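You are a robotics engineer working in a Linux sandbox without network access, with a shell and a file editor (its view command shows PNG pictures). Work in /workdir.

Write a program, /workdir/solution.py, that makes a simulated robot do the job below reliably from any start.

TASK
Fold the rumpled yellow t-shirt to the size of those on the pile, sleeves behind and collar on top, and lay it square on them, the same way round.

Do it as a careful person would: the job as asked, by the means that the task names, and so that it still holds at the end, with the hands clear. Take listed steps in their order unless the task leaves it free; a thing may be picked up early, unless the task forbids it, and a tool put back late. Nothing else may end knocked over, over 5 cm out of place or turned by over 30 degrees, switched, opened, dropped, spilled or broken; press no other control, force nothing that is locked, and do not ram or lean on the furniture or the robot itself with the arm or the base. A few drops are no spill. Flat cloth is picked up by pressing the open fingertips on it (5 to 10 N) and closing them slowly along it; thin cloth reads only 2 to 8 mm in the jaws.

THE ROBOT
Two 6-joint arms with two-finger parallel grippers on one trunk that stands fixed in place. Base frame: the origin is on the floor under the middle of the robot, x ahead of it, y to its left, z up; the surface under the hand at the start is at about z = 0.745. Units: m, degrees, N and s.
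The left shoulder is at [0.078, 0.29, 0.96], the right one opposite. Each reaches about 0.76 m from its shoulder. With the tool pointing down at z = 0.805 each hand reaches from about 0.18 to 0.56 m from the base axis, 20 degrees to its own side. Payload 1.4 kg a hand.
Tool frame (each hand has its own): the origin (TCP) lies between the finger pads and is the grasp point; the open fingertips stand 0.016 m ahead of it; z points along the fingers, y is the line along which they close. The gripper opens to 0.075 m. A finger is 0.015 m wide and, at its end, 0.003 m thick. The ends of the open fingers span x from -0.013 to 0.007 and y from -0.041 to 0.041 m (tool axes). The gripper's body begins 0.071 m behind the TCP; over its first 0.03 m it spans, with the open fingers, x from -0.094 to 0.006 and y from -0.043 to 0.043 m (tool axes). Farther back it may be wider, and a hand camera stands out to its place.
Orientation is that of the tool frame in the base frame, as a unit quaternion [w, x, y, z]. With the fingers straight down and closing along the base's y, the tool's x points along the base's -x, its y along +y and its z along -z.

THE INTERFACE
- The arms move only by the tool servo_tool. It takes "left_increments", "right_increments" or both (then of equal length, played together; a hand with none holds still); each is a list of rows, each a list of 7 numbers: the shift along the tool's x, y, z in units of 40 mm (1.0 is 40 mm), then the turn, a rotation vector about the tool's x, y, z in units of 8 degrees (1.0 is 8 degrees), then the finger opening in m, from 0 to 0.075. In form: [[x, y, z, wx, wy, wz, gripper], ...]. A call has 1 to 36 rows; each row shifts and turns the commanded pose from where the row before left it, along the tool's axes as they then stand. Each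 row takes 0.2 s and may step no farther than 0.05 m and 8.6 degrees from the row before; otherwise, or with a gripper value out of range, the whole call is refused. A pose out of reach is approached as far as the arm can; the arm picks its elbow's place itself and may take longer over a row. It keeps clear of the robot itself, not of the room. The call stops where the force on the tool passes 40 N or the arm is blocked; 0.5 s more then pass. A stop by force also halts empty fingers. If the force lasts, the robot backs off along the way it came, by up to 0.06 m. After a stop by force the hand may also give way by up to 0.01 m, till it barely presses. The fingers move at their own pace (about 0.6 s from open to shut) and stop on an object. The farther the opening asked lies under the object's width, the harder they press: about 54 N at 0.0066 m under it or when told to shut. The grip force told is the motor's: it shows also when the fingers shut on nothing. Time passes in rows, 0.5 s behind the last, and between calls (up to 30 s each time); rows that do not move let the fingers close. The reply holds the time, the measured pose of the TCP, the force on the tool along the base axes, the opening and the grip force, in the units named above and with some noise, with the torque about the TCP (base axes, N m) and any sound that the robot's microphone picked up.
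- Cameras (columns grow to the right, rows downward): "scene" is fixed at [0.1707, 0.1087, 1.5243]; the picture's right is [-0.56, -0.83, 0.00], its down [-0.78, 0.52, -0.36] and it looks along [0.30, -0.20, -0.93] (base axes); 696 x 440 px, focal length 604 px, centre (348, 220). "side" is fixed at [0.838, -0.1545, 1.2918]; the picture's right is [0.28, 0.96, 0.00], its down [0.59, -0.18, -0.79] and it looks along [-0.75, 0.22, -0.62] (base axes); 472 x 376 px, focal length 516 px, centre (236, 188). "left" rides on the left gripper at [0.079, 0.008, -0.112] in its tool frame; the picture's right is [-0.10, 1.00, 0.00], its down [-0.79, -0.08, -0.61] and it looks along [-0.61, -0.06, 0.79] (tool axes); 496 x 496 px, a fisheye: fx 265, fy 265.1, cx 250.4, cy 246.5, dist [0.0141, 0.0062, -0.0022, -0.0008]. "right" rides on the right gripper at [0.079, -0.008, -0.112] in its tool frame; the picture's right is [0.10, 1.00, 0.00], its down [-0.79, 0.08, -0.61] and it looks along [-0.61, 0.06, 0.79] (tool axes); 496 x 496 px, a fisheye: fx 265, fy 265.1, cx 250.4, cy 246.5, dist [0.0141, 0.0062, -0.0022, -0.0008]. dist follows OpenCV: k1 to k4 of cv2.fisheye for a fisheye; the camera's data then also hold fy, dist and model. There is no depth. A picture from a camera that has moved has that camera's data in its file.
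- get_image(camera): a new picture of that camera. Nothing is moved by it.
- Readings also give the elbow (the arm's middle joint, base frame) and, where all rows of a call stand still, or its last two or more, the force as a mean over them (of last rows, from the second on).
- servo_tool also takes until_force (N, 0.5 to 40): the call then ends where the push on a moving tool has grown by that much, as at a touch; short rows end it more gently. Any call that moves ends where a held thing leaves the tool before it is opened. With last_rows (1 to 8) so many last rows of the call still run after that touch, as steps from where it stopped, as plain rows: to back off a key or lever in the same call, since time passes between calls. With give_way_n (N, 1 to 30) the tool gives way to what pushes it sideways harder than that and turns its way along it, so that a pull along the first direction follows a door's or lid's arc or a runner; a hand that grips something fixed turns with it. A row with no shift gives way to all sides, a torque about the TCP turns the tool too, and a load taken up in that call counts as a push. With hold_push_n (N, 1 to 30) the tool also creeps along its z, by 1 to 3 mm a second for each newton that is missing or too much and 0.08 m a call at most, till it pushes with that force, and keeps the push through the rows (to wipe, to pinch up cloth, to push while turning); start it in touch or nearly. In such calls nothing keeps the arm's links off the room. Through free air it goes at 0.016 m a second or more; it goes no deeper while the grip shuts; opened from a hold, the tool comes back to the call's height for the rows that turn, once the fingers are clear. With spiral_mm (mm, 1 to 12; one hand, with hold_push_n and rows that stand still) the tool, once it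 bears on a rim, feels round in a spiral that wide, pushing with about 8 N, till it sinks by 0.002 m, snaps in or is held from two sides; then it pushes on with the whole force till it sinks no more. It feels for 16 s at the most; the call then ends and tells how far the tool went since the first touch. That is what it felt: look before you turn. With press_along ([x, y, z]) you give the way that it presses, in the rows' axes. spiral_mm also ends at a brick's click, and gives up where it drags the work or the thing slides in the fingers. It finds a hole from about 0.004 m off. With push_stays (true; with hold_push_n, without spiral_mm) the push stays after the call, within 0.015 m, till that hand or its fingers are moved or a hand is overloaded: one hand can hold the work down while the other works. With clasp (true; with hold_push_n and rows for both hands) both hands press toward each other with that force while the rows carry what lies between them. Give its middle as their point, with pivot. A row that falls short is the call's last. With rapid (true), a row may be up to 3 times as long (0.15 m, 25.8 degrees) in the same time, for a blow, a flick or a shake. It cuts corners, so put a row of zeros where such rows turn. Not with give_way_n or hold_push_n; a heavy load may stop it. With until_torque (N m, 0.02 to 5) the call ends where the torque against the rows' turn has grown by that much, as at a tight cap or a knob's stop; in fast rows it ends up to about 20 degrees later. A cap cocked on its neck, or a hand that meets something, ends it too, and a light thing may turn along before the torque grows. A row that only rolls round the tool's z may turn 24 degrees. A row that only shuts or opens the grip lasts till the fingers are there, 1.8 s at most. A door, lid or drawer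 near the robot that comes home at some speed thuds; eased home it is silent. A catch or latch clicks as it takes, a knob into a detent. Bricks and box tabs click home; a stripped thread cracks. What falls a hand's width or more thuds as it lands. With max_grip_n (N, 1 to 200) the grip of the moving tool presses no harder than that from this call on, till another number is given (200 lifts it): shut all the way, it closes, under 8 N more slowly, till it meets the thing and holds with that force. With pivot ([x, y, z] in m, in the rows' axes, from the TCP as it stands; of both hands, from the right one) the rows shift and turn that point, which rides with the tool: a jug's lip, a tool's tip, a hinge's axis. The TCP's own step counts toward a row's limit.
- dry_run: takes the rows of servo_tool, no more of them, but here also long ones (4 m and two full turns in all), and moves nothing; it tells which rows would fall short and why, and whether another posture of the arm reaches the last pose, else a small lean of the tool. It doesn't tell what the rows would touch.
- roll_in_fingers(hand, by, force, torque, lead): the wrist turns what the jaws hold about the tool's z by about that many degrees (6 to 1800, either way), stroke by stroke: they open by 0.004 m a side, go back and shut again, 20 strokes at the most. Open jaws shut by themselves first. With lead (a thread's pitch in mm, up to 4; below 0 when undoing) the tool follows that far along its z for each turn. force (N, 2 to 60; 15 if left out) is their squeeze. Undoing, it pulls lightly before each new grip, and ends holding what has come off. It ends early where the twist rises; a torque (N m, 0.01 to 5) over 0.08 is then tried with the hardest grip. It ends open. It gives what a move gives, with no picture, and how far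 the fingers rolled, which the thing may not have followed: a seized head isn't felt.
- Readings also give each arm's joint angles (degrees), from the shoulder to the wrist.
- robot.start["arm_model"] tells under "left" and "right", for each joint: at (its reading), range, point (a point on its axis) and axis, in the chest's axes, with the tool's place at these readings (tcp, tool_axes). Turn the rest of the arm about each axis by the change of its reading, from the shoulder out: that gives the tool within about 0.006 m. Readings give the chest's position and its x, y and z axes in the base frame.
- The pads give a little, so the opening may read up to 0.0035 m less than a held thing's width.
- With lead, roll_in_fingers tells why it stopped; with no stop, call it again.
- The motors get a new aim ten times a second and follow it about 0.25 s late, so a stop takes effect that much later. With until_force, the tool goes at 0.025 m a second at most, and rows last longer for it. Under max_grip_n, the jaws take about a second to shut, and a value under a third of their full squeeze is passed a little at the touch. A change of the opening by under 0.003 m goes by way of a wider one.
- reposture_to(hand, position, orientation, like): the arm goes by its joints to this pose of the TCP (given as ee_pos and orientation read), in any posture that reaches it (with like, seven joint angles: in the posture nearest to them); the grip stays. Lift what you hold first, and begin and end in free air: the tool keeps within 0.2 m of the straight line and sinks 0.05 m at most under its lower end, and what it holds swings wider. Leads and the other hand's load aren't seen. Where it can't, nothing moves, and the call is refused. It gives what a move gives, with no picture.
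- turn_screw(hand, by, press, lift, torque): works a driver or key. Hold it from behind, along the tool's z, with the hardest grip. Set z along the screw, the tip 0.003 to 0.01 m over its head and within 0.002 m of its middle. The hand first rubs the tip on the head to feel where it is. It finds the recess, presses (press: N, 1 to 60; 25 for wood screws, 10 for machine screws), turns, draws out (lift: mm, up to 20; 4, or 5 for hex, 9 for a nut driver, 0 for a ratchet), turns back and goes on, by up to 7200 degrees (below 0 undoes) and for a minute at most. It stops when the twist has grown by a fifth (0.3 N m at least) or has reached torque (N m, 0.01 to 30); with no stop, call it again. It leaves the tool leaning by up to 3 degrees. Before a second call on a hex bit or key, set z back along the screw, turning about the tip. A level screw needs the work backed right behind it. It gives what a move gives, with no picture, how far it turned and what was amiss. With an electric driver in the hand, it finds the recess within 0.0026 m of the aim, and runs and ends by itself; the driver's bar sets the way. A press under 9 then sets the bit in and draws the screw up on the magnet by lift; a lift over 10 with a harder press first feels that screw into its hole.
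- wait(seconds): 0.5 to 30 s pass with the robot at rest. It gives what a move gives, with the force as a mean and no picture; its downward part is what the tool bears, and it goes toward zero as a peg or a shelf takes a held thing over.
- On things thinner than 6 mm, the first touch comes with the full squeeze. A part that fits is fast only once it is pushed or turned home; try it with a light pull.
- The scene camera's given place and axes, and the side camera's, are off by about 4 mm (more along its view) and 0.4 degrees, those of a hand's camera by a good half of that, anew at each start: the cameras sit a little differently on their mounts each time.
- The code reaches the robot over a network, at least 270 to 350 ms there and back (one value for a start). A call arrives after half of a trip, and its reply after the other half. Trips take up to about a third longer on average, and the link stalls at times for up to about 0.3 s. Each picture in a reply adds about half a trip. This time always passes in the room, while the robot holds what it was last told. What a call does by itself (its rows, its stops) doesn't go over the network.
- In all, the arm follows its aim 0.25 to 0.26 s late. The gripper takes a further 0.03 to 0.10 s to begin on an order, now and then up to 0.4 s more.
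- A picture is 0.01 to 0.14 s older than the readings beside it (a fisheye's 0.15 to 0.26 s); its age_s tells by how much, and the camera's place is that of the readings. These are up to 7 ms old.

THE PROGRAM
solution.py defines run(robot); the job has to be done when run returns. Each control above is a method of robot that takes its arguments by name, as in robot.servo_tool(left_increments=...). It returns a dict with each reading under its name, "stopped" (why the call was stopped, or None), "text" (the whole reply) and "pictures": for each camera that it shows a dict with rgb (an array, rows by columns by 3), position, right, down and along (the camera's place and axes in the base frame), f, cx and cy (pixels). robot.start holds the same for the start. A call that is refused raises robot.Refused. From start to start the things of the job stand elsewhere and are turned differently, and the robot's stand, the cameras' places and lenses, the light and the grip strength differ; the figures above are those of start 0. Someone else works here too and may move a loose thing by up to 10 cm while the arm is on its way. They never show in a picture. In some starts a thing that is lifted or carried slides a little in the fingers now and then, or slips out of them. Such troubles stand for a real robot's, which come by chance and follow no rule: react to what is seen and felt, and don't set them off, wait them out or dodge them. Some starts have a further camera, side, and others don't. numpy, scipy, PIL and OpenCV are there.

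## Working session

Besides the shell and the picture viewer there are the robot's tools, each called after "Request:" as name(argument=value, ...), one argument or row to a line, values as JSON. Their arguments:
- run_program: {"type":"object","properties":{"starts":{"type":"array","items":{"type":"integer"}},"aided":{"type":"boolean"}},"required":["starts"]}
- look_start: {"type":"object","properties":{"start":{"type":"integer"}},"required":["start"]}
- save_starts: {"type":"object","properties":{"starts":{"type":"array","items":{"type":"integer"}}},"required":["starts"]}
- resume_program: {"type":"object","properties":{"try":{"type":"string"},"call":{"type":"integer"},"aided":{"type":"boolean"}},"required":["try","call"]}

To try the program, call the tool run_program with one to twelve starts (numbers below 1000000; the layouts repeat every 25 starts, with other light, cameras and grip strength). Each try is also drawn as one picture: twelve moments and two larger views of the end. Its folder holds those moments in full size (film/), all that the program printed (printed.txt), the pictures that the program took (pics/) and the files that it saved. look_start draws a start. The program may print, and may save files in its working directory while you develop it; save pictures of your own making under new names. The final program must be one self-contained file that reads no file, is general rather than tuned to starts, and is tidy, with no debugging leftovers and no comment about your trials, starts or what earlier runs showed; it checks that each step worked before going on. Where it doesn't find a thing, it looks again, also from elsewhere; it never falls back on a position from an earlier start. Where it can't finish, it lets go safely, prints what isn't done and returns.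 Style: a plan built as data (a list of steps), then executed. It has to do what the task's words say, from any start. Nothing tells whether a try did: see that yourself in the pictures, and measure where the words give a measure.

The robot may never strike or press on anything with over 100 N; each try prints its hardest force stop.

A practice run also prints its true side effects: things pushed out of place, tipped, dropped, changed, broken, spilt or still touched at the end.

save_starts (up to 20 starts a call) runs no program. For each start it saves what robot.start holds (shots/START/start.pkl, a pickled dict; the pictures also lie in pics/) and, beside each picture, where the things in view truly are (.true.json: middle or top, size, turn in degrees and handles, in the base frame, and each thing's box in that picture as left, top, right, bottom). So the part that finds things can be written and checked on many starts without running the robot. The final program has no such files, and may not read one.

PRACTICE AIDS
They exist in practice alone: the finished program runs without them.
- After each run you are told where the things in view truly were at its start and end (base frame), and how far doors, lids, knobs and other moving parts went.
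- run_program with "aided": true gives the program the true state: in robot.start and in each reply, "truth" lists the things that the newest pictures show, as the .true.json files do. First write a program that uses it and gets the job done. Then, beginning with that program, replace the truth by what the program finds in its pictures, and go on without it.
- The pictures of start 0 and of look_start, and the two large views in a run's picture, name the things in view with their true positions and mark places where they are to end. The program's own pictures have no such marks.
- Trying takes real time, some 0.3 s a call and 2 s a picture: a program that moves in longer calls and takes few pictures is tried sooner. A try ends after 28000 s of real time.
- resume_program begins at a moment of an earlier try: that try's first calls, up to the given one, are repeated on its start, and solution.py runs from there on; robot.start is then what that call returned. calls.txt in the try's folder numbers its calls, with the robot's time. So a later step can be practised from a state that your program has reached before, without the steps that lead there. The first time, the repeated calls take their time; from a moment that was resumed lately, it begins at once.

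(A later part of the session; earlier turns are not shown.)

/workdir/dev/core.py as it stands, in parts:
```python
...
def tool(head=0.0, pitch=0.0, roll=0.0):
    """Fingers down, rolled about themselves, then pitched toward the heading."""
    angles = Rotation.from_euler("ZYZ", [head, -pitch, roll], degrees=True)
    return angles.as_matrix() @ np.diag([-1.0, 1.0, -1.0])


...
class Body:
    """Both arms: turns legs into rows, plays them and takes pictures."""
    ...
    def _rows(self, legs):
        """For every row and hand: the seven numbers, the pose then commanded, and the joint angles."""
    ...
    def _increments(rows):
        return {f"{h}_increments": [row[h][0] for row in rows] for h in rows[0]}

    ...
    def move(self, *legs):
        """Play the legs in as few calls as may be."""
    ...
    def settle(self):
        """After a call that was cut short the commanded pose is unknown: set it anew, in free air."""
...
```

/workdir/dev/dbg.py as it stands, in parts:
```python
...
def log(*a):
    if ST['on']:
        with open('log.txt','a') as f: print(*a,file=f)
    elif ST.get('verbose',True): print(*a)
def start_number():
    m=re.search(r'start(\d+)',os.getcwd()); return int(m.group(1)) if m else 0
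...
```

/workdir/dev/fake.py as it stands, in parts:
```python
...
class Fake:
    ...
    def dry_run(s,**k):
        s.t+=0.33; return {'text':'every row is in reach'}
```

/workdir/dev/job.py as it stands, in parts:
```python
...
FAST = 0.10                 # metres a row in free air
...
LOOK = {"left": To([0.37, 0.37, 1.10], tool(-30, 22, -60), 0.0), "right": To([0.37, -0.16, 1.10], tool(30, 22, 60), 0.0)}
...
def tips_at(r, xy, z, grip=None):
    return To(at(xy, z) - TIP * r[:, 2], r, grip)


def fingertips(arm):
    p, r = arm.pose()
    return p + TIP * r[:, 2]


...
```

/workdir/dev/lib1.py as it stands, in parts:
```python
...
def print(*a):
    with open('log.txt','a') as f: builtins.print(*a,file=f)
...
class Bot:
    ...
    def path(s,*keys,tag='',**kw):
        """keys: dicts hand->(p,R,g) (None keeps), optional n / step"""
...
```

View /workdir/pics/v.jpg

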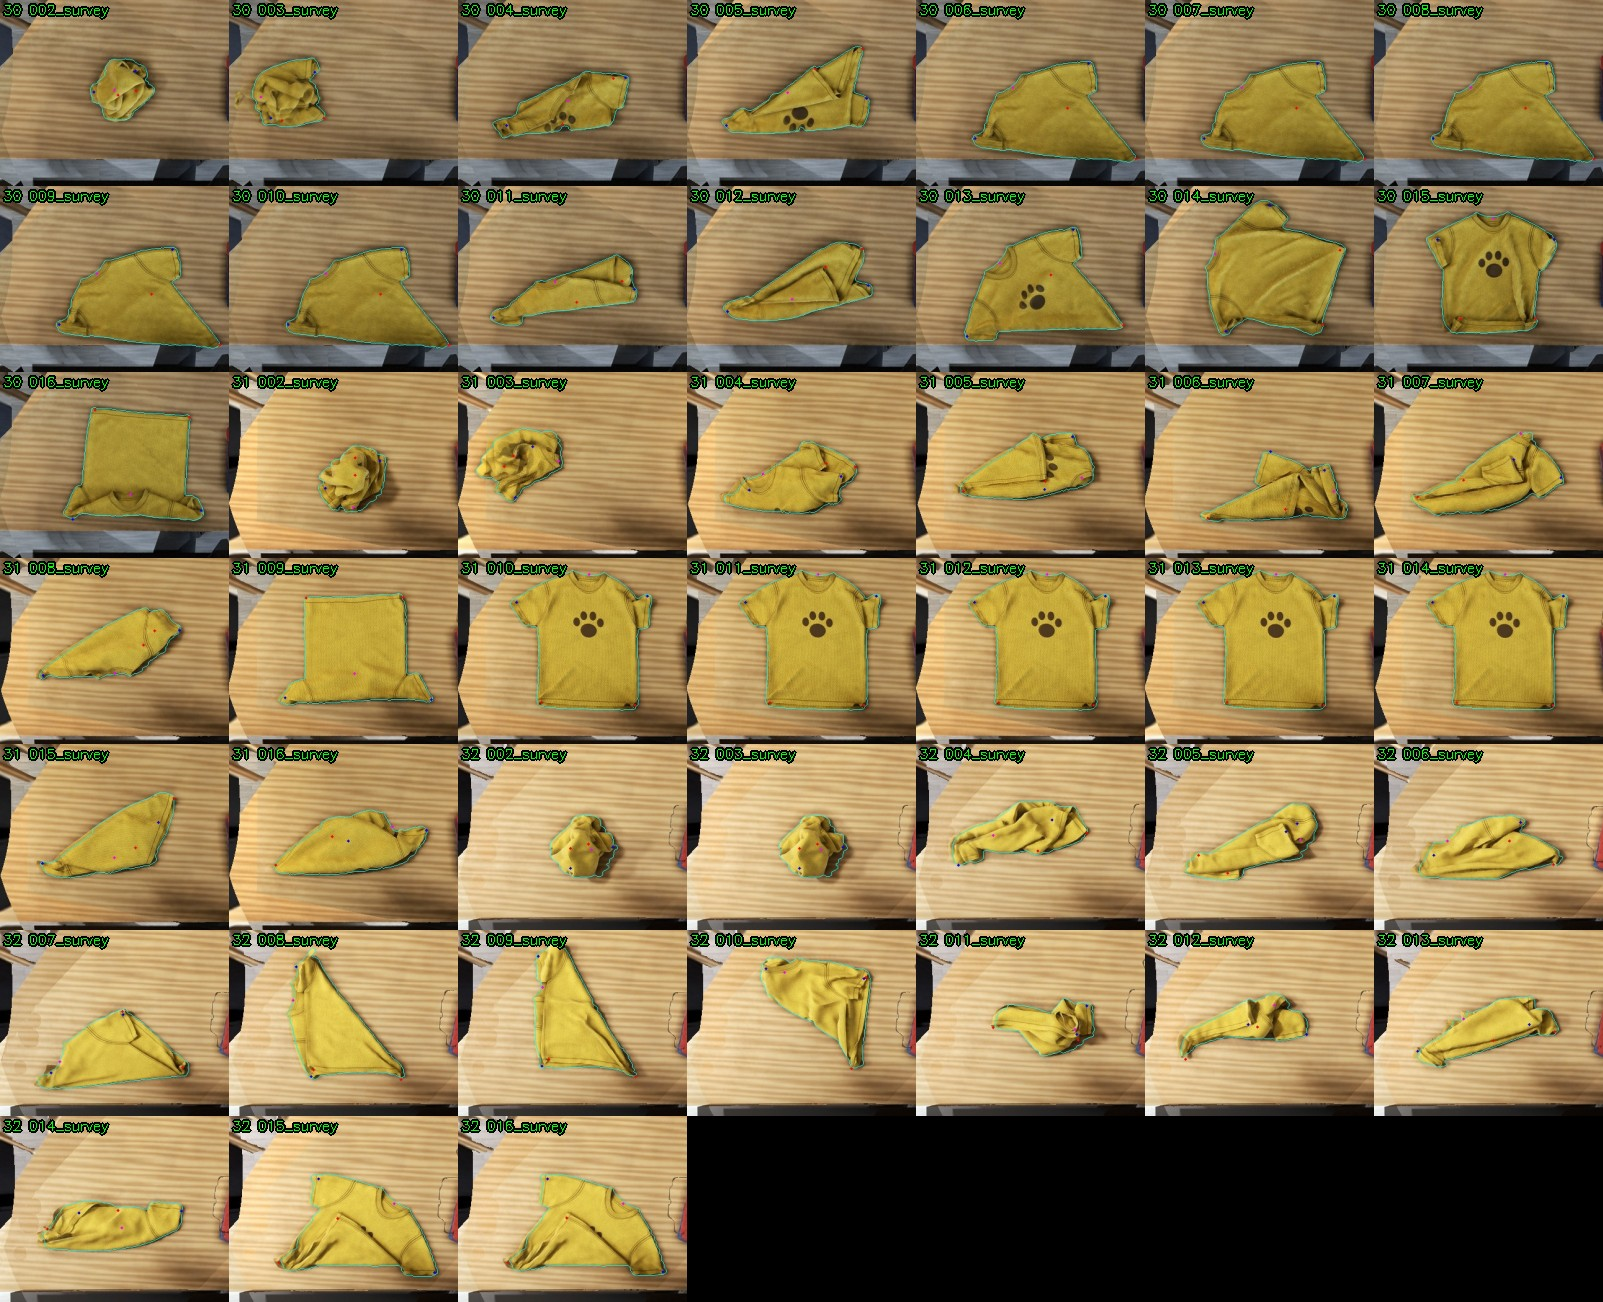

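```bash
cd /workdir; for s in 25 27 30 31 32; do echo "=== $s"; grep -B7 -E "^TROUBLE" runs/019_start$s/log.txt | grep -vE "pic |grain|saved|STATE|truth|TROUBLE| fit | flat " | sed -e 's/np.float64//g' | cut -c1-330 | head -44; done
```

```text
=== 25
#87 dry 13 ok
#88 [1418s cpu30.1 t=249.1] n=13 | l [0.558, 0.278, 0.759] e[6, 2, 14] F[5, 1, 4] w4.2 | r [0.565, -0.006, 0.763] e[15, 11, 22] F[5, 3, 4] w2.2
   axes left [0.24  0.272] wanted [-105.] got -105 10
   axes right [ 0.24  -0.012] wanted [105.] got 106 10
#89 [1454s cpu30.3 t=254.1] n=19 | l [0.679, 0.276, 1.19] e[-5, -3, 2] F[0, 0, 1] w2.9 | r [0.685, -0.016, 1.166] e[0, 8, -21] F[-2, -1, -3] w2.2
#90 [1487s cpu30.6 t=259.1] n=22 | l [0.242, 0.278, 0.777] e[13, -10, -70] F[-1, 0, -1] w34.6 | r [0.242, -0.024, 0.774] e[12, 4, -73] F[-2, -2, 0] w35.3
   TXT ["stopped in row 21 (right hand): the arm was blocked (arm near the robot's body); the commanded pose is now the measured one"]
--
MOVE? aside {'right': [0.25, -0.03], 'left': [0.24, 0.268]}
   axes right [ 0.261 -0.019] wanted [137. -43.] got 134 12
   axes left [0.252 0.257] wanted [-133.   47.] got -125 12
#99 dry 13 ok
#100 [1517s cpu33.3 t=273.0] n=13 | l [0.248, 0.264, 0.784] e[-4, 7, 32] F[0, 0, 0] w44.8 | r [0.259, -0.029, 0.784] e[-4, -6, 35] F[0, 0, -2] w44.7
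   TXT ["right hand out of reach, approached as far as the arm can: row 9 (row 9: the arm would meet the robot's body; short by 0.013 m and 0.0 degrees)", "stopped in row 9 (right hand): the arm was blocked (arm near the robot's body); the commanded pose is now the measured one"]
--
MOVE? cuffs {'left': [0.709, 0.144], 'right': [0.256, -0.025]}
   axes left [0.703 0.139] wanted [  36. -144.] got 2 46
   axes right [ 0.264 -0.025] wanted [   2. -178.] got 41 0
#117 dry 15 ok
#118 [1684s cpu39.5 t=316.4] n=15 | l [0.694, 0.144, 0.757] e[14, 4, 18] F[6, -1, -1] w49.8 | r [0.254, -0.024, 0.764] e[-6, 6, 14] F[0, 1, -1] w37.0
   TXT ['stopped in row 12 (left hand): the force on the tool passed its limit at 40 N (the readings are from after the stop); the commanded pose is now the measured one']
=== 27
   string 0.456
MOVE? diagonal {'left': [0.328, 0.398], 'right': [0.46, -0.038]}
   axes left [0.327 0.39 ] wanted [ 85. -95.] got 83 0
   axes right [ 0.458 -0.03 ] wanted [-72. 108.] got -70 0
#47 dry 18 ok
#48 [507s cpu18.1 t=109.5] n=18 | l [0.319, 0.381, 0.767] e[-1, 0, 16] F[0, 0, 0] w4.2 | r [0.454, -0.023, 0.766] e[6, 6, 20] F[0, 1, 1] w2.9
   TXT ['stopped in row 18 (left hand): the force on the tool passed its limit at 40 N (the readings are from after the stop); the commanded pose is now the measured one']
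=== 30
MOVE? side {'left': [0.506, -0.032], 'right': [0.213, -0.165]}
   axes left [ 0.503 -0.025] wanted [-68. 112.] got -68 24
   axes right [ 0.214 -0.157] wanted [ 83. -97.] got 83 0
#55 dry 14 ok
#56 [787s cpu20.6 t=142.5] n=14 | l [0.499, -0.009, 0.818] e[9, -3, 76] F[-1, 1, -1] w50.5 | r [0.214, -0.149, 0.824] e[4, 4, 72] F[1, -1, -1] w50.2
   TXT ["stopped in row 8 (right hand): the arm was blocked (arm near the robot's body); the commanded pose is now the measured one"]
--
MOVE? side {'left': [0.507, -0.032], 'right': [0.212, -0.163]}
   axes left [ 0.504 -0.024] wanted [-68. 112.] got -68 24
   axes right [ 0.213 -0.155] wanted [  79. -101.] got 79 0
#65 dry 14 ok
#66 [809s cpu23.2 t=157.1] n=14 | l [0.501, -0.01, 0.827] e[10, -5, 84] F[-1, 1, -1] w49.6 | r [0.213, -0.145, 0.822] e[2, 6, 70] F[0, 0, -1] w49.9
   TXT ["right hand out of reach, approached as far as the arm can: row 7 (row 7: the arm would meet the robot's body; short by 0.007 m and 0.0 degrees)", "stopped in row 8 (right hand): the arm was blocked (arm near the robot's body); the commanded pose is now the measured one"]
--
MOVE? side {'left': [0.506, -0.032], 'right': [0.212, -0.165]}
   axes left [ 0.503 -0.025] wanted [-68. 112.] got -68 24
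   axes right [ 0.213 -0.157] wanted [ 81. -99.] got 79 0
#75 dry 14 ok
#76 [830s cpu26.0 t=171.9] n=14 | l [0.506, -0.01, 0.819] e[16, -4, 76] F[-2, 1, 0] w49.9 | r [0.217, -0.145, 0.825] e[7, 9, 73] F[0, 0, -1] w50.5
   TXT ["stopped in row 8 (right hand): the arm was blocked (arm near the robot's body); the commanded pose is now the measured one"]
--
MOVE? side {'left': [0.506, -0.032], 'right': [0.212, -0.165]}
   axes left [ 0.503 -0.025] wanted [-68. 112.] got -68 24
   axes right [ 0.213 -0.157] wanted [ 83. -97.] got 83 0
#85 dry 14 ok
#86 [853s cpu28.5 t=186.4] n=14 | l [0.498, -0.011, 0.819] e[8, -5, 76] F[-1, 1, 0] w50.2 | r [0.216, -0.15, 0.82] e[6, 3, 68] F[1, -1, -1] w49.6
   TXT ["stopped in row 8 (right hand): the arm was blocked (arm near the robot's body); the commanded pose is now the measured one"]
=== 31
MOVE? away {'left': [0.249, 0.279], 'right': [0.238, -0.032]}
   axes left [0.26  0.268] wanted [-137.   43.] got -121 12
   axes right [ 0.25  -0.021] wanted [133. -47.] got 128 12
#87 dry 13 ok
#88 [1271s cpu30.3 t=239.6] n=13 | l [0.256, 0.275, 0.785] e[-4, 8, 33] F[0, -1, -2] w44.8 | r [0.248, -0.03, 0.783] e[-4, -4, 33] F[0, 1, -2] w45.2
   TXT ["right hand out of reach, approached as far as the arm can: row 9 (row 9: the arm would meet the robot's body; short by 0.009 m and 0.0 degrees)", "stopped in row 9 (right hand): the arm was blocked (arm near the robot's body); the commanded pose is now the measured one"]
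--
MOVE? away {'left': [0.248, 0.281], 'right': [0.24, -0.032]}
   axes left [0.259 0.269] wanted [-137.   43.] got -121 12
   axes right [ 0.251 -0.021] wanted [133. -47.] got 128 12
#97 dry 13 ok
#98 [1302s cpu33.1 t=254.1] n=13 | l [0.258, 0.276, 0.777] e[-1, 8, 25] F[-1, 2, -1] w45.2 | r [0.248, -0.029, 0.776] e[-4, -4, 26] F[0, 0, -2] w45.6
   TXT ["stopped in row 9 (right hand): the arm was blocked (arm near the robot's body); the commanded pose is now the measured one"]
--
MOVE? away {'left': [0.25, 0.281], 'right': [0.24, -0.034]}
   axes left [0.261 0.269] wanted [-137.   43.] got -121 12
   axes right [ 0.251 -0.023] wanted [133. -47.] got 127 12
#107 dry 13 ok
#108 [1335s cpu36.2 t=269.1] n=13 | l [0.258, 0.275, 0.772] e[-2, 6, 21] F[0, 0, -1] w44.8 | r [0.249, -0.032, 0.769] e[-4, -4, 20] F[0, -1, -1] w44.8
   TXT ["stopped in row 9 (right hand): the arm was blocked (arm near the robot's body); the commanded pose is now the measured one"]
--
MOVE? away {'left': [0.249, 0.282], 'right': [0.24, -0.035]}
   axes left [0.26 0.27] wanted [-137.   43.] got -120 12
   axes right [ 0.252 -0.024] wanted [133. -47.] got 127 12
#117 dry 13 ok
#118 [1371s cpu39.1 t=283.9] n=13 | l [0.259, 0.277, 0.774] e[-2, 7, 22] F[1, 0, -1] w45.6 | r [0.249, -0.033, 0.772] e[-4, -4, 23] F[-1, 0, -1] w45.2
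   TXT ["right hand out of reach, approached as far as the arm can: row 9 (row 9: the arm would meet the robot's body; short by 0.003 m and 0.0 degrees)", "stopped in row 9 (right hand): the arm was blocked (arm near the robot's body); the commanded pose is now the measured one"]
=== 32
MOVE? string {'left': [0.384, 0.028]}
   axes left [0.384 0.036] wanted [ 87. -93.] got -95 0
#23 dry 14 ok
#24 [88s cpu11.2 t=38.3] n=14 | l [0.38, 0.042, 0.764] e[1, -6, 17] F[-1, -2, 7] w0.0
--
   axes right [ 0.576 -0.028] wanted [-135.   45.] got 44 30
#89 dry 15 ok
#90 [1096s cpu30.4 t=209.7] n=15 | l [0.3, -0.01, 0.767] e[7, -9, 20] F[0, -1, 9] w2.7 | r [0.578, -0.023, 0.773] e[20, 11, 31] F[4, 1, 6] w4.6
   axes left [0.684 0.212] wanted [-38.] got -36 42
   axes right [ 0.635 -0.069] wanted [35.] got 34 36
#91 [1159s cpu30.7 t=215.3] n=24 | l [0.194, 0.296, 1.222] e[12, -7, 28] F[1, 0, -2] w2.7 | r [0.184, 0.005, 1.218] e[-2, 10, 26] F[3, 0, -4] w4.6
   TXT ["left hand out of reach, approached as far as the arm can: row 21 (row 21: the arm can't take that pose from this posture; short by 0.01 m and 2.0 degrees)"]
--
   axes left [0.252 0.364] wanted [-84.  96.] got -85 0
MOVE? cuffs {'left': [0.525, 0.273], 'right': [0.216, -0.131]}
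   axes left [0.522 0.266] wanted [  68. -112.] got 68 0
   axes right [ 0.219 -0.123] wanted [  71. -109.] got 72 0
#132 dry 18 ok
#133 [1808s cpu41.8 t=326.3] n=18 | l [0.513, 0.259, 0.769] e[3, 0, 22] F[0, 0, 0] w25.1 | r [0.219, -0.119, 0.767] e[1, 2, 15] F[-2, -2, 2] w25.1
   TXT ['stopped in row 16 (right hand): the held thing left the tool; the commanded pose is now the measured one']
```

```bash
cd /workdir; grep -h " dry " runs/019_start*/log.txt | grep -v " ok" | cut -c1-300 | head -30; grep -h " dry " runs/019_start*/log.txt | wc -l; sed -n 28,60p runs/019_start26/log.txt | cut -c1-250; ls runs/019_start26 | head -20
```

```text
#121 dry 13 left hand would fall short: row 8, 9, 10, 11, 12 (row 8: the arm would meet the robot's body; short by 0.007 m and 0.0 degrees; another posture of the arm reaches the last pose) / right hand would fall short: row 9, 10 (row 9: the arm would meet the robot's body; short by 0.013 m and 0.0
#95 dry 16 left hand would fall short: row 9, 10, 11, 12, 13, 14, 15, 16 (row 9: the arm would meet the robot's body; short by 0.006 m and 0.0 degrees; no clear posture reaches the last pose from here; it does with the tool turned by [-13.0, 27.0, -3.0] degrees about the base axes)
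#96 dry 16 left hand would fall short: row 10, 11, 12, 13, 14, 15, 16 (row 10: the arm would meet the robot's body; short by 0.011 m and 0.0 degrees; no clear posture reaches the last pose from here; it does with the tool turned by [1.0, 15.0, -2.0] degrees about the base axes)
#97 dry 15 left hand would fall short: row 6, 7, 8, 9, 10, 11, 12, 13, 14, 15 (row 6: the arm would meet the robot's body; short by 0.008 m and 0.0 degrees; no clear posture reaches the last pose from here; it does with the tool turned by [-13.0, 27.0, 0.0] degrees about the base axes)
#98 dry 15 left hand would fall short: row 8, 9, 10, 11, 12, 13, 14, 15 (row 8: the arm would meet the robot's body; short by 0.023 m and 0.0 degrees; no clear posture reaches the last pose from here; it does with the tool turned by [-1.0, 15.0, 0.0] degrees about the base axes)
#131 dry 18 left hand would fall short: row 6, 7, 8, 9, 10, 11, 12, 13, 14, 15, 16 (row 6: the arm would meet the other arm; short by 0.028 m and 5.0 degrees; another posture of the arm reaches the last pose) / right hand would fall short: row 14 (row 14: the arm would meet the robot's body; short b
#132 dry 16 left hand would fall short: row 7, 8, 9, 10 (row 7: the arm would meet the other arm; short by 0.031 m and 5.0 degrees; another posture of the arm reaches the last pose)
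#63 dry 13 right hand would fall short: row 9, 10, 11, 12, 13 (row 9: the arm would meet the robot's body; short by 0.008 m and 0.0 degrees; no clear posture reaches the last pose from here; it does with the tool turned by [-15.0, 3.0, -2.0] degrees about the base axes)
#72 dry 17 left hand would fall short: row 13, 14, 15, 16, 17 (row 13: the arm would meet the robot's body; short by 0.011 m and 0.0 degrees; no clear posture reaches the last pose from here; it does with the tool turned by [-15.0, -1.0, 0.0] degrees about the base axes)
99
learn left [ 0.3 -0.3 -0.2] [ 2.  1. -1.] 5.6
#14 pic right
   grain 0.95 37304 [-0.4 -0.1 -0.1] [ 2. -2. -0.]
learn right [-0.4 -0.1 -0.1] [ 2. -1. -0.] 3.2
STEP find the pile 19.6
#15 [54s cpu7.7 t=24.9] n=10 | l [0.372, 0.371, 1.098] e[2, 1, -2] F[2, 0, 0] w0.0 | r [0.382, -0.269, 1.094] e[2, 1, -6] F[-1, 0, -2] w0.0
#16 pic right
   grain 0.97 61544 [ 0.  -0.1  0.3] [-1.  3. -0.]
#17 [62s cpu8.5 t=29.4] n=11 | l [0.371, 0.371, 1.098] e[1, 1, -2] F[1, 0, 0] w0.0 | r [0.381, -0.269, 1.099] e[1, 1, -1] F[2, 0, 2] w0.0
#18 pic right
   grain 0.96 67776 [ 0.4 -0.1 -0. ] [-1. -2. -3.]
   pile fits [(np.float64(0.822), 18), (np.float64(0.634), 121), (np.float64(0.817), -162), (np.float64(0.634), -57)]
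pile 0.8220765590667725 Frame(top=array([ 0.5101917 , -0.23990534]), head=np.float64(18.331358682144128)) {'name': 'folded red t-shirt', 'centre': [0.408, -0.277, 0.776], 'size': [0.189, 0.229, 0.021], 'yaw': -73.0, 'tilt': 0, 'foot_top_z': [0.766, 0
saved 1 pile
STEP lay the shirt out flat, face down 29.4
#19 [68s cpu9.3 t=32.4] n=4 | l [0.371, 0.371, 1.098] e[1, 1, -2] F[1, 1, 0] w0.0 | r [0.37, -0.161, 1.101] e[0, -1, 1] F[-2, -2, -3] w0.0
#20 pic scene
#21 pic left
   grain 0.96 50917 [-0.1  0.  -0.1] [-1. -0. -2.]
#22 pic right
   grain 0.97 63087 [ 0.1 -0.1  0.1] [-1.  0. -1.]
   truth [[0.377, 0.102, 0.747], [0.364, 0.159, 0.747], [0.374, 0.238, 0.746], [0.441, 0.103, 0.746]] neck [0.38, 0.17, 0.803] open 0.19 top 0.859
saved 2 survey
STATE 22
MOVE? string {'left': [0.508, 0.14]}
   axes left [0.5  0.14] wanted [   0. -180.] got 0 4
#23 dry 16 ok
#24 [85s cpu11.2 t=40.4] n=16 | l [0.489, 0.142, 0.758] e[6, -1, 12] F[4, -2, 4] w0.0
TROUBLE a pinch came up empty
#25 [93s cpu11.2 t=42.5] n=6 | l [0.486, 0.141, 0.87] e[-3, -1, -8] F[-2, 1, -2] w40.3
#26 [96s cpu11.3 t=45.2] n=9 | l [0.371, 0.373, 1.094] e[1, 3, -6] F[2, 0, 0] w0.0 | r [0.37, -0.161, 1.101] e[0, -1, 1] F[-2, -2, -2] w0.0
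STEP lay the shirt out flat, face down 45.2
#27 [98s cpu11.3 t=46.7] n=3 | l [0.371, 0.373, 1.094] e[1, 3, -6] F[2, 0, -1] w0.0 | r [0.37, -0.161, 1.101] e[0, -1, 1] F[-2, -1, -2] w0.0
calls.txt
d001_pile.jpg
d002_survey.jpg
d003_survey.jpg
d004_survey.jpg
d005_survey.jpg
d006_survey.jpg
d007_survey.jpg
d008_survey.jpg
d009_survey.jpg
d010_survey.jpg
d011_survey.jpg
d012_survey.jpg
d013_survey.jpg
d014_survey.jpg
d015_survey.jpg
d016_survey.jpg
d017_survey.jpg
d018_survey.jpg
d019_survey.jpg
```

```bash
cd /workdir; cat runs/019_start25/printed.txt | head -20; sed -n 80,90p runs/019_start31/calls.txt; grep -n STATE runs/019_start31/log.txt | head -12
cat > dev/probe20.py <<'EOF'
from job import *
import re,time
def run(robot):
    if dbg.start_number()!=0:
        log('resumed at',time.time()); return
    log('probe at',time.time())
    b=Body(robot); b.move(Leg(LOOK,FAST))
    def limit(h,y,head,pitch,opening,z=TABLE):
        r=tool(head,pitch)
        legs=[Leg({h:tips_at(r,[0.32,y],z+0.05,opening)},0.14),Leg({h:tips_at(r,[0.32,y],z)},0.14)]
        n=len(b._rows(legs))
        rows=b._rows(legs+[Leg({h:tips_at(r,[0.15,y],z)},0.0101)])
        t=robot.dry_run(**b._increments(rows[:36]))['text']
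        m=re.search(r'fall short: row (\d+)[^(]*\(row \d+: ([^;]*)',t)
        return (round(0.32-0.01*(int(m.group(1))-n),2),m.group(2)[-9:]) if m else None
    for g in (0.0,0.05):
        b.move(Leg({h:To(grip=g) for h in HANDS},rows=4))
        log('fingers',g,[(y,hd,p,o,limit('right',y,hd,p,o)) for y,hd,p,o in ((-0.155,83,0,0.05),(-0.155,83,0,0.0),(-0.021,128,12,0.045),(-0.012,106,10,0.035))])
    for y in (-0.15,-0.02,0.07,0.14):
        for p in (0,12,26):
            log('right y',y,'pitch',p,[(hd,limit('right',y,hd,p,0.05)) for hd in (-45,0,45,70,90,105,120,135)])
    for y in (0.0,0.2,0.28):
        for p in (0,12,26):
            log('left y',y,'pitch',p,[(hd,limit('left',y,hd,p,0.05)) for hd in (45,0,-45,-70,-90,-105,-120,-135)])
    for y,hd,p,o in ((-0.155,83,0,0.05),(-0.021,128,12,0.045),(-0.021,128,12,0.0),(-0.012,90,10,0.05),(-0.012,45,0,0.05)):
        r=tool(hd,p); z=TABLE+0.03
        try:
            b.move(Leg({'right':tips_at(r,[0.31,y],z+0.15,o)},0.1),Leg({'right':tips_at(r,[0.31,y],z)},0.1))
            log('dry here',y,hd,p,o,limit('right',y,hd,p,o,z))
            b.move(Leg({'right':tips_at(r,[0.16,y],z)},0.0101))
        except Trouble as t:
            log('real',y,hd,p,o,fingertips(b.arms['right']).round(3),t)
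        b.move(Leg({'right':tips_at(r,[0.31,y],z+0.1)},0.1)); b.settle()
    log('probe end',time.time())
EOF
cat > solution.py <<'EOF'
import sys,os
sys.path.insert(0,'/workdir/dev')
from probe20 import run
EOF
```

```text
Could not lay the shirt out flat, face down: stopped in row 21 (right hand): the arm was blocked (arm near the robot's body); the commanded pose is now the measured one. Trying again.
Could not lay the shirt out flat, face down: stopped in row 9 (right hand): the arm was blocked (arm near the robot's body); the commanded pose is now the measured one. Trying again.
Could not lay the shirt out flat, face down: stopped in row 12 (left hand): the force on the tool passed its limit at 40 N (the readings are from after the stop); the commanded pose is now the measured one. Trying again.
Stopped, as the shirt did not come to lie flat in time. Not done: lay the shirt out flat, face down; fold the hem's corners in; fold the sleeves in; fold the hem up to the collar; look at the pile again; turn the shirt over onto the pile; check the result.
80 220.4 s servo_tool
81 225.3 s servo_tool
82 230.8 s servo_tool
83 232.9 s servo_tool
84 233.2 s get_image
85 233.8 s get_image
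86 235.0 s get_image
87 237.1 s dry_run
88 239.6 s servo_tool
89 241.7 s servo_tool
90 242.8 s reposture_to
51:STATE 22
66:STATE 30
81:STATE 38
97:STATE 46
116:STATE 54
131:STATE 62
146:STATE 70
165:STATE 78
185:STATE 86
208:STATE 96
231:STATE 106
254:STATE 116
```

Request:
run_program(
  starts=[0],
)

```text
start 0: the program ran to its end; ended at 118 s after 204 calls; force stops 0; side effects: none; picture: runs/020_start0/film.png
truly, at the start (base frame, m): small yellow t-shirt middle [0.385, 0.145, 0.779], its own corners (two of the hem, then the upper outer ends) [[0.317, 0.145, 0.747], [0.374, 0.146, 0.746], [0.415, 0.051, 0.746], [0.327, 0.227, 0.751]], the middle of its top edge [0.477, 0.139, 0.746], 21% lying open; folded red t-shirt middle [0.363, -0.279, 0.776], turned -106.0 degrees; folded blue t-shirt middle [0.361, -0.275, 0.755], turned -109.0 degrees
truly, at the end (base frame, m): small yellow t-shirt middle [0.385, 0.145, 0.779], its own corners (two of the hem, then the upper outer ends) [[0.317, 0.145, 0.747], [0.374, 0.146, 0.746], [0.415, 0.051, 0.746], [0.327, 0.227, 0.751]], the middle of its top edge [0.477, 0.139, 0.746], 21% lying open; folded red t-shirt middle [0.36, -0.282, 0.776], turned -102.0 degrees; folded blue t-shirt middle [0.36, -0.278, 0.755], turned -107.0 degrees
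```

Request:
resume_program(
  try="019_start26",
  call=22,
)

```text
start 26: the program ran to its end; ended at 35 s after 0 calls; force stops 0; side effects: none; picture: runs/021_start26/film.png
truly, at the start (base frame, m): small yellow t-shirt middle [0.386, 0.139, 0.779], its own corners (two of the hem, then the upper outer ends) [[0.377, 0.102, 0.747], [0.364, 0.159, 0.747], [0.374, 0.238, 0.746], [0.441, 0.103, 0.746]], the middle of its top edge [0.38, 0.17, 0.803], 19% lying open; folded red t-shirt middle [0.408, -0.277, 0.776], turned -73.0 degrees; folded blue t-shirt middle [0.406, -0.27, 0.755], turned -75.0 degrees
truly, at the end (base frame, m): small yellow t-shirt middle [0.386, 0.139, 0.779], its own corners (two of the hem, then the upper outer ends) [[0.377, 0.102, 0.747], [0.364, 0.159, 0.747], [0.374, 0.238, 0.746], [0.441, 0.103, 0.746]], the middle of its top edge [0.38, 0.17, 0.803], 19% lying open; folded red t-shirt middle [0.408, -0.277, 0.776], turned -73.0 degrees; folded blue t-shirt middle [0.406, -0.27, 0.755], turned -75.0 degrees
```

```bash
cd /workdir; for d in runs/020_* runs/021_*; do echo $d; grep -vE "^#" $d/log.txt | sed -e 's/np.float64//g' | cut -c1-330; done
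```

```text
runs/020_start0
probe at 1798002822.429196
fingers 0.0 [(-0.155, 83, 0, 0.05, (0.19, "ot's body")), (-0.155, 83, 0, 0.0, (0.19, "ot's body")), (-0.021, 128, 12, 0.045, (0.23, "ot's body")), (-0.012, 106, 10, 0.035, (0.22, "ot's body"))]
fingers 0.05 [(-0.155, 83, 0, 0.05, (0.21, "ot's body")), (-0.155, 83, 0, 0.0, (0.21, "ot's body")), (-0.021, 128, 12, 0.045, (0.24, "ot's body")), (-0.012, 106, 10, 0.035, (0.23, "ot's body"))]
right y -0.15 pitch 0 [(-45, (0.2, "ot's body")), (0, (0.16, "ot's body")), (45, (0.2, "ot's body")), (70, (0.21, "ot's body")), (90, (0.21, "ot's body")), (105, (0.23, "ot's body")), (120, (0.25, "ot's body")), (135, (0.26, "ot's body"))]
right y -0.15 pitch 12 [(-45, (0.25, "ot's body")), (0, (0.28, "ot's body")), (45, (0.24, "ot's body")), (70, (0.21, "ot's body")), (90, (0.21, "ot's body")), (105, (0.23, "ot's body")), (120, (0.24, "ot's body")), (135, (0.25, "ot's body"))]
right y -0.15 pitch 26 [(-45, (0.28, "ot's body")), (0, (0.31, "ot's body")), (45, (0.26, "ot's body")), (70, (0.21, "ot's body")), (90, (0.21, "ot's body")), (105, (0.22, "ot's body")), (120, (0.23, "ot's body")), (135, (0.23, "ot's body"))]
right y -0.02 pitch 0 [(-45, (0.2, "ot's body")), (0, (0.16, "ot's body")), (45, (0.2, "ot's body")), (70, (0.21, "ot's body")), (90, (0.21, "ot's body")), (105, (0.23, "ot's body")), (120, (0.25, "ot's body")), (135, (0.26, "ot's body"))]
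right y -0.02 pitch 12 [(-45, (0.25, "ot's body")), (0, (0.28, "ot's body")), (45, (0.24, "ot's body")), (70, (0.21, "ot's body")), (90, (0.21, "ot's body")), (105, (0.22, "ot's body")), (120, (0.24, "ot's body")), (135, (0.25, "ot's body"))]
right y -0.02 pitch 26 [(-45, (0.28, "ot's body")), (0, (0.31, "ot's body")), (45, (0.26, "ot's body")), (70, (0.22, "ot's body")), (90, (0.21, "ot's body")), (105, (0.22, "ot's body")), (120, (0.23, "ot's body")), (135, (0.23, "ot's body"))]
right y 0.07 pitch 0 [(-45, (0.19, "ot's body")), (0, (0.16, "ot's body")), (45, (0.2, "ot's body")), (70, (0.21, "ot's body")), (90, (0.21, "ot's body")), (105, (0.23, "ot's body")), (120, (0.25, "ot's body")), (135, (0.26, "ot's body"))]
right y 0.07 pitch 12 [(-45, (0.25, "ot's body")), (0, (0.28, "ot's body")), (45, (0.25, "ot's body")), (70, (0.21, "ot's body")), (90, (0.21, "ot's body")), (105, (0.22, "ot's body")), (120, (0.24, "ot's body")), (135, (0.25, "ot's body"))]
right y 0.07 pitch 26 [(-45, (0.28, "ot's body")), (0, (0.31, "ot's body")), (45, (0.26, "ot's body")), (70, (0.22, "ot's body")), (90, (0.21, "ot's body")), (105, (0.22, "ot's body")), (120, (0.23, "ot's body")), (135, (0.23, "ot's body"))]
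right y 0.14 pitch 0 [(-45, (0.19, "ot's body")), (0, (0.16, "ot's body")), (45, (0.2, "ot's body")), (70, (0.21, "ot's body")), (90, (0.21, "ot's body")), (105, (0.23, "ot's body")), (120, (0.25, "ot's body")), (135, (0.26, "ot's body"))]
right y 0.14 pitch 12 [(-45, (0.25, "ot's body")), (0, (0.28, "ot's body")), (45, (0.24, "ot's body")), (70, (0.21, "ot's body")), (90, (0.21, "ot's body")), (105, (0.22, "ot's body")), (120, (0.24, "ot's body")), (135, (0.25, "ot's body"))]
right y 0.14 pitch 26 [(-45, (0.28, "ot's body")), (0, (0.31, "ot's body")), (45, (0.26, "ot's body")), (70, (0.22, "ot's body")), (90, (0.21, "ot's body")), (105, (0.22, "ot's body")), (120, (0.23, "ot's body")), (135, (0.23, "ot's body"))]
left y 0.0 pitch 0 [(45, (0.2, "ot's body")), (0, (0.16, "ot's body")), (-45, (0.2, "ot's body")), (-70, (0.21, "ot's body")), (-90, (0.21, "ot's body")), (-105, (0.23, "ot's body")), (-120, (0.25, "ot's body")), (-135, (0.26, "ot's body"))]
left y 0.0 pitch 12 [(45, (0.25, "ot's body")), (0, (0.28, "ot's body")), (-45, (0.24, "ot's body")), (-70, (0.21, "ot's body")), (-90, (0.21, "ot's body")), (-105, (0.22, "ot's body")), (-120, (0.24, "ot's body")), (-135, (0.25, "ot's body"))]
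left y 0.0 pitch 26 [(45, (0.28, "ot's body")), (0, (0.31, "ot's body")), (-45, (0.26, "ot's body")), (-70, (0.22, "ot's body")), (-90, (0.21, "ot's body")), (-105, (0.22, "ot's body")), (-120, (0.23, "ot's body")), (-135, (0.23, "ot's body"))]
left y 0.2 pitch 0 [(45, (0.2, "ot's body")), (0, (0.18, "ot's body")), (-45, (0.2, "ot's body")), (-70, (0.21, "ot's body")), (-90, (0.21, "ot's body")), (-105, (0.23, "ot's body")), (-120, (0.25, "ot's body")), (-135, (0.26, "ot's body"))]
left y 0.2 pitch 12 [(45, (0.25, "ot's body")), (0, (0.28, "ot's body")), (-45, (0.24, "ot's body")), (-70, (0.21, "ot's body")), (-90, (0.21, "ot's body")), (-105, (0.22, "ot's body")), (-120, (0.24, "ot's body")), (-135, (0.25, "ot's body"))]
left y 0.2 pitch 26 [(45, (0.28, "ot's body")), (0, (0.31, "ot's body")), (-45, (0.26, "ot's body")), (-70, (0.21, "ot's body")), (-90, (0.2, "ot's body")), (-105, (0.22, "ot's body")), (-120, (0.22, "ot's body")), (-135, (0.23, "ot's body"))]
left y 0.28 pitch 0 [(45, (0.19, "ot's body")), (0, (0.19, "ot's body")), (-45, (0.2, "ot's body")), (-70, (0.2, "ot's body")), (-90, (0.21, "ot's body")), (-105, (0.23, "ot's body")), (-120, (0.24, "ot's body")), (-135, (0.25, "ot's body"))]
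left y 0.28 pitch 12 [(45, (0.2, "ot's body")), (0, (0.27, "ot's body")), (-45, (0.2, "ot's body")), (-70, (0.2, "ot's body")), (-90, (0.2, "ot's body")), (-105, (0.21, "ot's body")), (-120, (0.23, "ot's body")), (-135, (0.24, "ot's body"))]
left y 0.28 pitch 26 [(45, (0.27, "ot's body")), (0, (0.31, "ot's body")), (-45, (0.25, "ot's body")), (-70, (0.2, "ot's body")), (-90, (0.2, "ot's body")), (-105, (0.21, "ot's body")), (-120, (0.22, "ot's body")), (-135, (0.23, "ot's body"))]
dry here -0.155 83 0 0.05 (0.21, "ot's body")
   TXT ["right hand out of reach, approached as far as the arm can: row 10 (row 10: the arm would meet the robot's body; short by 0.005 m and 0.0 degrees)"]
real -0.155 83 0 0.05 [ 0.215 -0.156  0.774] a pose was out of reach
dry here -0.021 128 12 0.045 (0.24, "ot's body")
   TXT ["right hand out of reach, approached as far as the arm can: row 7 (row 7: the arm would meet the robot's body; short by 0.005 m and 0.0 degrees)"]
real -0.021 128 12 0.045 [ 0.246 -0.022  0.772] a pose was out of reach
dry here -0.021 128 12 0.0 (0.22, "ot's body")
   TXT ["right hand out of reach, approached as far as the arm can: row 9 (row 9: the arm would meet the robot's body; short by 0.006 m and 0.0 degrees)"]
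real -0.021 128 12 0.0 [ 0.226 -0.022  0.772] a pose was out of reach
dry here -0.012 90 10 0.05 (0.21, "ot's body")
   TXT ["right hand out of reach, approached as far as the arm can: row 10 (row 10: the arm would meet the robot's body; short by 0.005 m and 0.0 degrees)"]
real -0.012 90 10 0.05 [ 0.215 -0.014  0.772] a pose was out of reach
dry here -0.012 45 0 0.05 (0.2, "ot's body")
   TXT ["right hand out of reach, approached as far as the arm can: row 11 (row 11: the arm would meet the robot's body; short by 0.005 m and 0.0 degrees)"]
real -0.012 45 0 0.05 [ 0.204 -0.014  0.773] a pose was out of reach
probe end 1798003045.5431783
runs/021_start26
resumed at 1798003128.164283
```

```bash
cd /workdir; ls runs/019_start26 | grep -vE "^(d|p|j)[0-9]"; ls runs/019_start26/film | head; grep -h -E "^#.* n=" runs/019_start*/log.txt | python3 -c "
import sys,re,numpy as np
for l in sys.stdin:
    for m in re.finditer(r'\| (\w) \[([^\]]*)\] e\[([^\]]*)\] F\[([^\]]*)\] w([\d.]+)',l):
        p=eval(m.group(2)); e=eval(m.group(3)); F=eval(m.group(4)); w=float(m.group(5))
        if p[2]<0.785 and w<12:
            s=np.array([0.078,0.29 if m.group(1)=='l' else -0.29]); print(round(np.linalg.norm(p[:2]-s),2),m.group(1),p,e,F,w)
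" | sort -n | awk 'NR%2==0' | head -60
```

```text
calls.txt
film
film.png
log.txt
pics
printed.txt
solution.py
00_0s.png
01_21s.png
02_55s.png
03_76s.png
04_103s.png
05_119s.png
06_164s.png
07_194s.png
08_236s.png
09_266s.png
0.18 l (0.255, 0.267, 0.766) (14, 7, 14) (-3, -1, 23) 4.8
0.19 l (0.266, 0.336, 0.764) (-5, -1, 12) (-3, 1, 17) 4.7
0.23 l (0.297, 0.205, 0.767) (8, 2, 15) (-2, 2, 14) 3.4
0.24 l (0.31, 0.234, 0.766) (0, -3, 14) (1, -2, 16) 4.0
0.25 l (0.312, 0.386, 0.765) (3, 0, 14) (0, -2, 13) 4.7
0.26 l (0.318, 0.385, 0.766) (0, 0, 15) (1, 1, 14) 4.0
0.26 l (0.323, 0.37, 0.767) (1, -2, 16) (-1, 2, 17) 4.8
0.26 r (0.269, -0.114, 0.758) (1, 1, 7) (-2, -1, 7) 2.2
0.27 l (0.328, 0.4, 0.784) (0, 0, 3) (1, -2, 3) 4.1
0.27 l (0.329, 0.4, 0.784) (0, 0, 3) (2, -1, 1) 3.4
0.27 l (0.33, 0.399, 0.782) (2, -1, 1) (2, -1, 1) 3.4
0.27 l (0.33, 0.4, 0.781) (2, 0, 1) (1, -1, 1) 3.4
0.27 l (0.335, 0.381, 0.767) (1, 2, 16) (0, -2, 13) 4.2
0.28 l (0.33, 0.401, 0.783) (2, 2, 2) (0, 0, 2) 2.8
0.28 l (0.331, 0.398, 0.784) (2, -2, 3) (0, -2, 3) 2.3
0.28 l (0.331, 0.4, 0.784) (2, 0, 3) (1, 0, 2) 3.8
0.28 l (0.331, 0.401, 0.783) (2, 1, 2) (0, -2, 2) 3.4
0.28 l (0.334, 0.399, 0.782) (5, 0, 1) (-1, -1, 3) 4.0
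0.28 r (0.254, -0.073, 0.764) (-4, 8, 13) (-1, 0, 9) 4.1
0.29 l (0.354, 0.19, 0.767) (3, -5, 17) (-2, 0, 13) 7.1
0.32 r (0.254, -0.025, 0.762) (-4, 4, 13) (-3, -2, 8) 2.7
0.33 r (0.258, -0.019, 0.766) (11, 10, 16) (-2, -3, 10) 4.2
0.34 r (0.27, -0.008, 0.762) (7, 7, 13) (-3, -2, 7) 5.0
0.35 l (0.428, 0.271, 0.765) (12, 1, 16) (-1, 1, 8) 4.2
0.35 r (0.332, -0.048, 0.763) (-2, 5, 15) (-2, 0, 7) 5.5
0.37 l (0.3, -0.01, 0.767) (7, -9, 20) (0, -1, 9) 2.7
0.38 r (0.368, -0.037, 0.768) (4, 6, 20) (-1, -2, 9) 3.6
0.39 l (0.444, 0.15, 0.768) (9, -5, 21) (2, 0, 11) 5.2
0.4 l (0.428, 0.087, 0.766) (2, -7, 18) (4, -4, 7) 3.8
0.42 l (0.302, -0.061, 0.768) (6, -10, 21) (1, -2, 9) 3.8
0.42 l (0.413, 0.034, 0.766) (7, -4, 19) (1, -1, 8) 4.1
0.43 l (0.38, -0.02, 0.769) (1, -7, 23) (1, -3, 8) 4.7
0.43 l (0.487, 0.142, 0.758) (4, -1, 12) (-2, 3, 3) 0.0
0.43 r (0.412, -0.016, 0.763) (5, 6, 17) (0, -1, 6) 4.2
0.44 l (0.488, 0.141, 0.758) (5, -2, 11) (2, -1, 4) 0.0
0.44 l (0.488, 0.141, 0.758) (6, -2, 12) (1, -1, 4) 0.0
0.44 l (0.488, 0.142, 0.758) (5, -1, 11) (-2, 1, 5) 0.0
0.44 l (0.489, 0.14, 0.759) (6, -3, 12) (5, -1, 4) 0.0
0.44 l (0.489, 0.141, 0.759) (6, -2, 12) (1, -1, 1) 0.0
0.44 l (0.489, 0.142, 0.758) (6, -1, 12) (0, 0, 4) 0.0
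0.44 l (0.489, 0.142, 0.758) (7, -1, 12) (5, -2, 5) 0.0
0.44 l (0.49, 0.141, 0.758) (7, -2, 12) (5, -1, 3) 0.0
0.44 l (0.49, 0.142, 0.758) (7, -1, 12) (4, -1, 5) 0.0
0.44 l (0.514, 0.283, 0.766) (6, -1, 19) (0, 0, 7) 3.7
0.45 l (0.45, 0.044, 0.759) (1, -7, 13) (4, -3, 4) 4.2
0.46 l (0.419, -0.023, 0.767) (2, -7, 22) (0, 0, 7) 3.6
0.47 l (0.447, 0.007, 0.769) (5, -9, 23) (2, -2, 7) 4.0
0.48 l (0.444, -0.014, 0.768) (13, -4, 23) (-1, 2, 7) 3.9
0.48 l (0.558, 0.282, 0.77) (14, 2, 25) (5, 0, 8) 3.4
0.49 l (0.489, 0.031, 0.768) (10, -9, 23) (3, -2, 7) 3.6
0.5 l (0.493, 0.009, 0.768) (12, -9, 23) (-2, 1, 5) 3.4
0.5 l (0.577, 0.284, 0.769) (13, 3, 25) (6, 0, 9) 1.9
0.51 r (0.516, -0.034, 0.763) (6, 5, 19) (0, 1, 6) 5.0
0.52 r (0.559, -0.094, 0.762) (5, 7, 20) (-3, 0, 5) 4.1
0.55 r (0.546, -0.0, 0.76) (11, 1, 19) (-1, -2, 4) 3.7
0.56 l (0.57, 0.032, 0.769) (14, -12, 27) (2, 0, 5) 4.7
0.57 l (0.512, -0.08, 0.771) (9, -18, 31) (3, -1, 5) 4.3
0.57 r (0.578, -0.023, 0.773) (20, 11, 31) (4, 1, 6) 4.6
0.59 r (0.59, -0.001, 0.763) (18, 11, 22) (5, 2, 4) 2.7
0.61 l (0.683, 0.213, 0.77) (22, -2, 31) (6, 1, 3) 2.7
```

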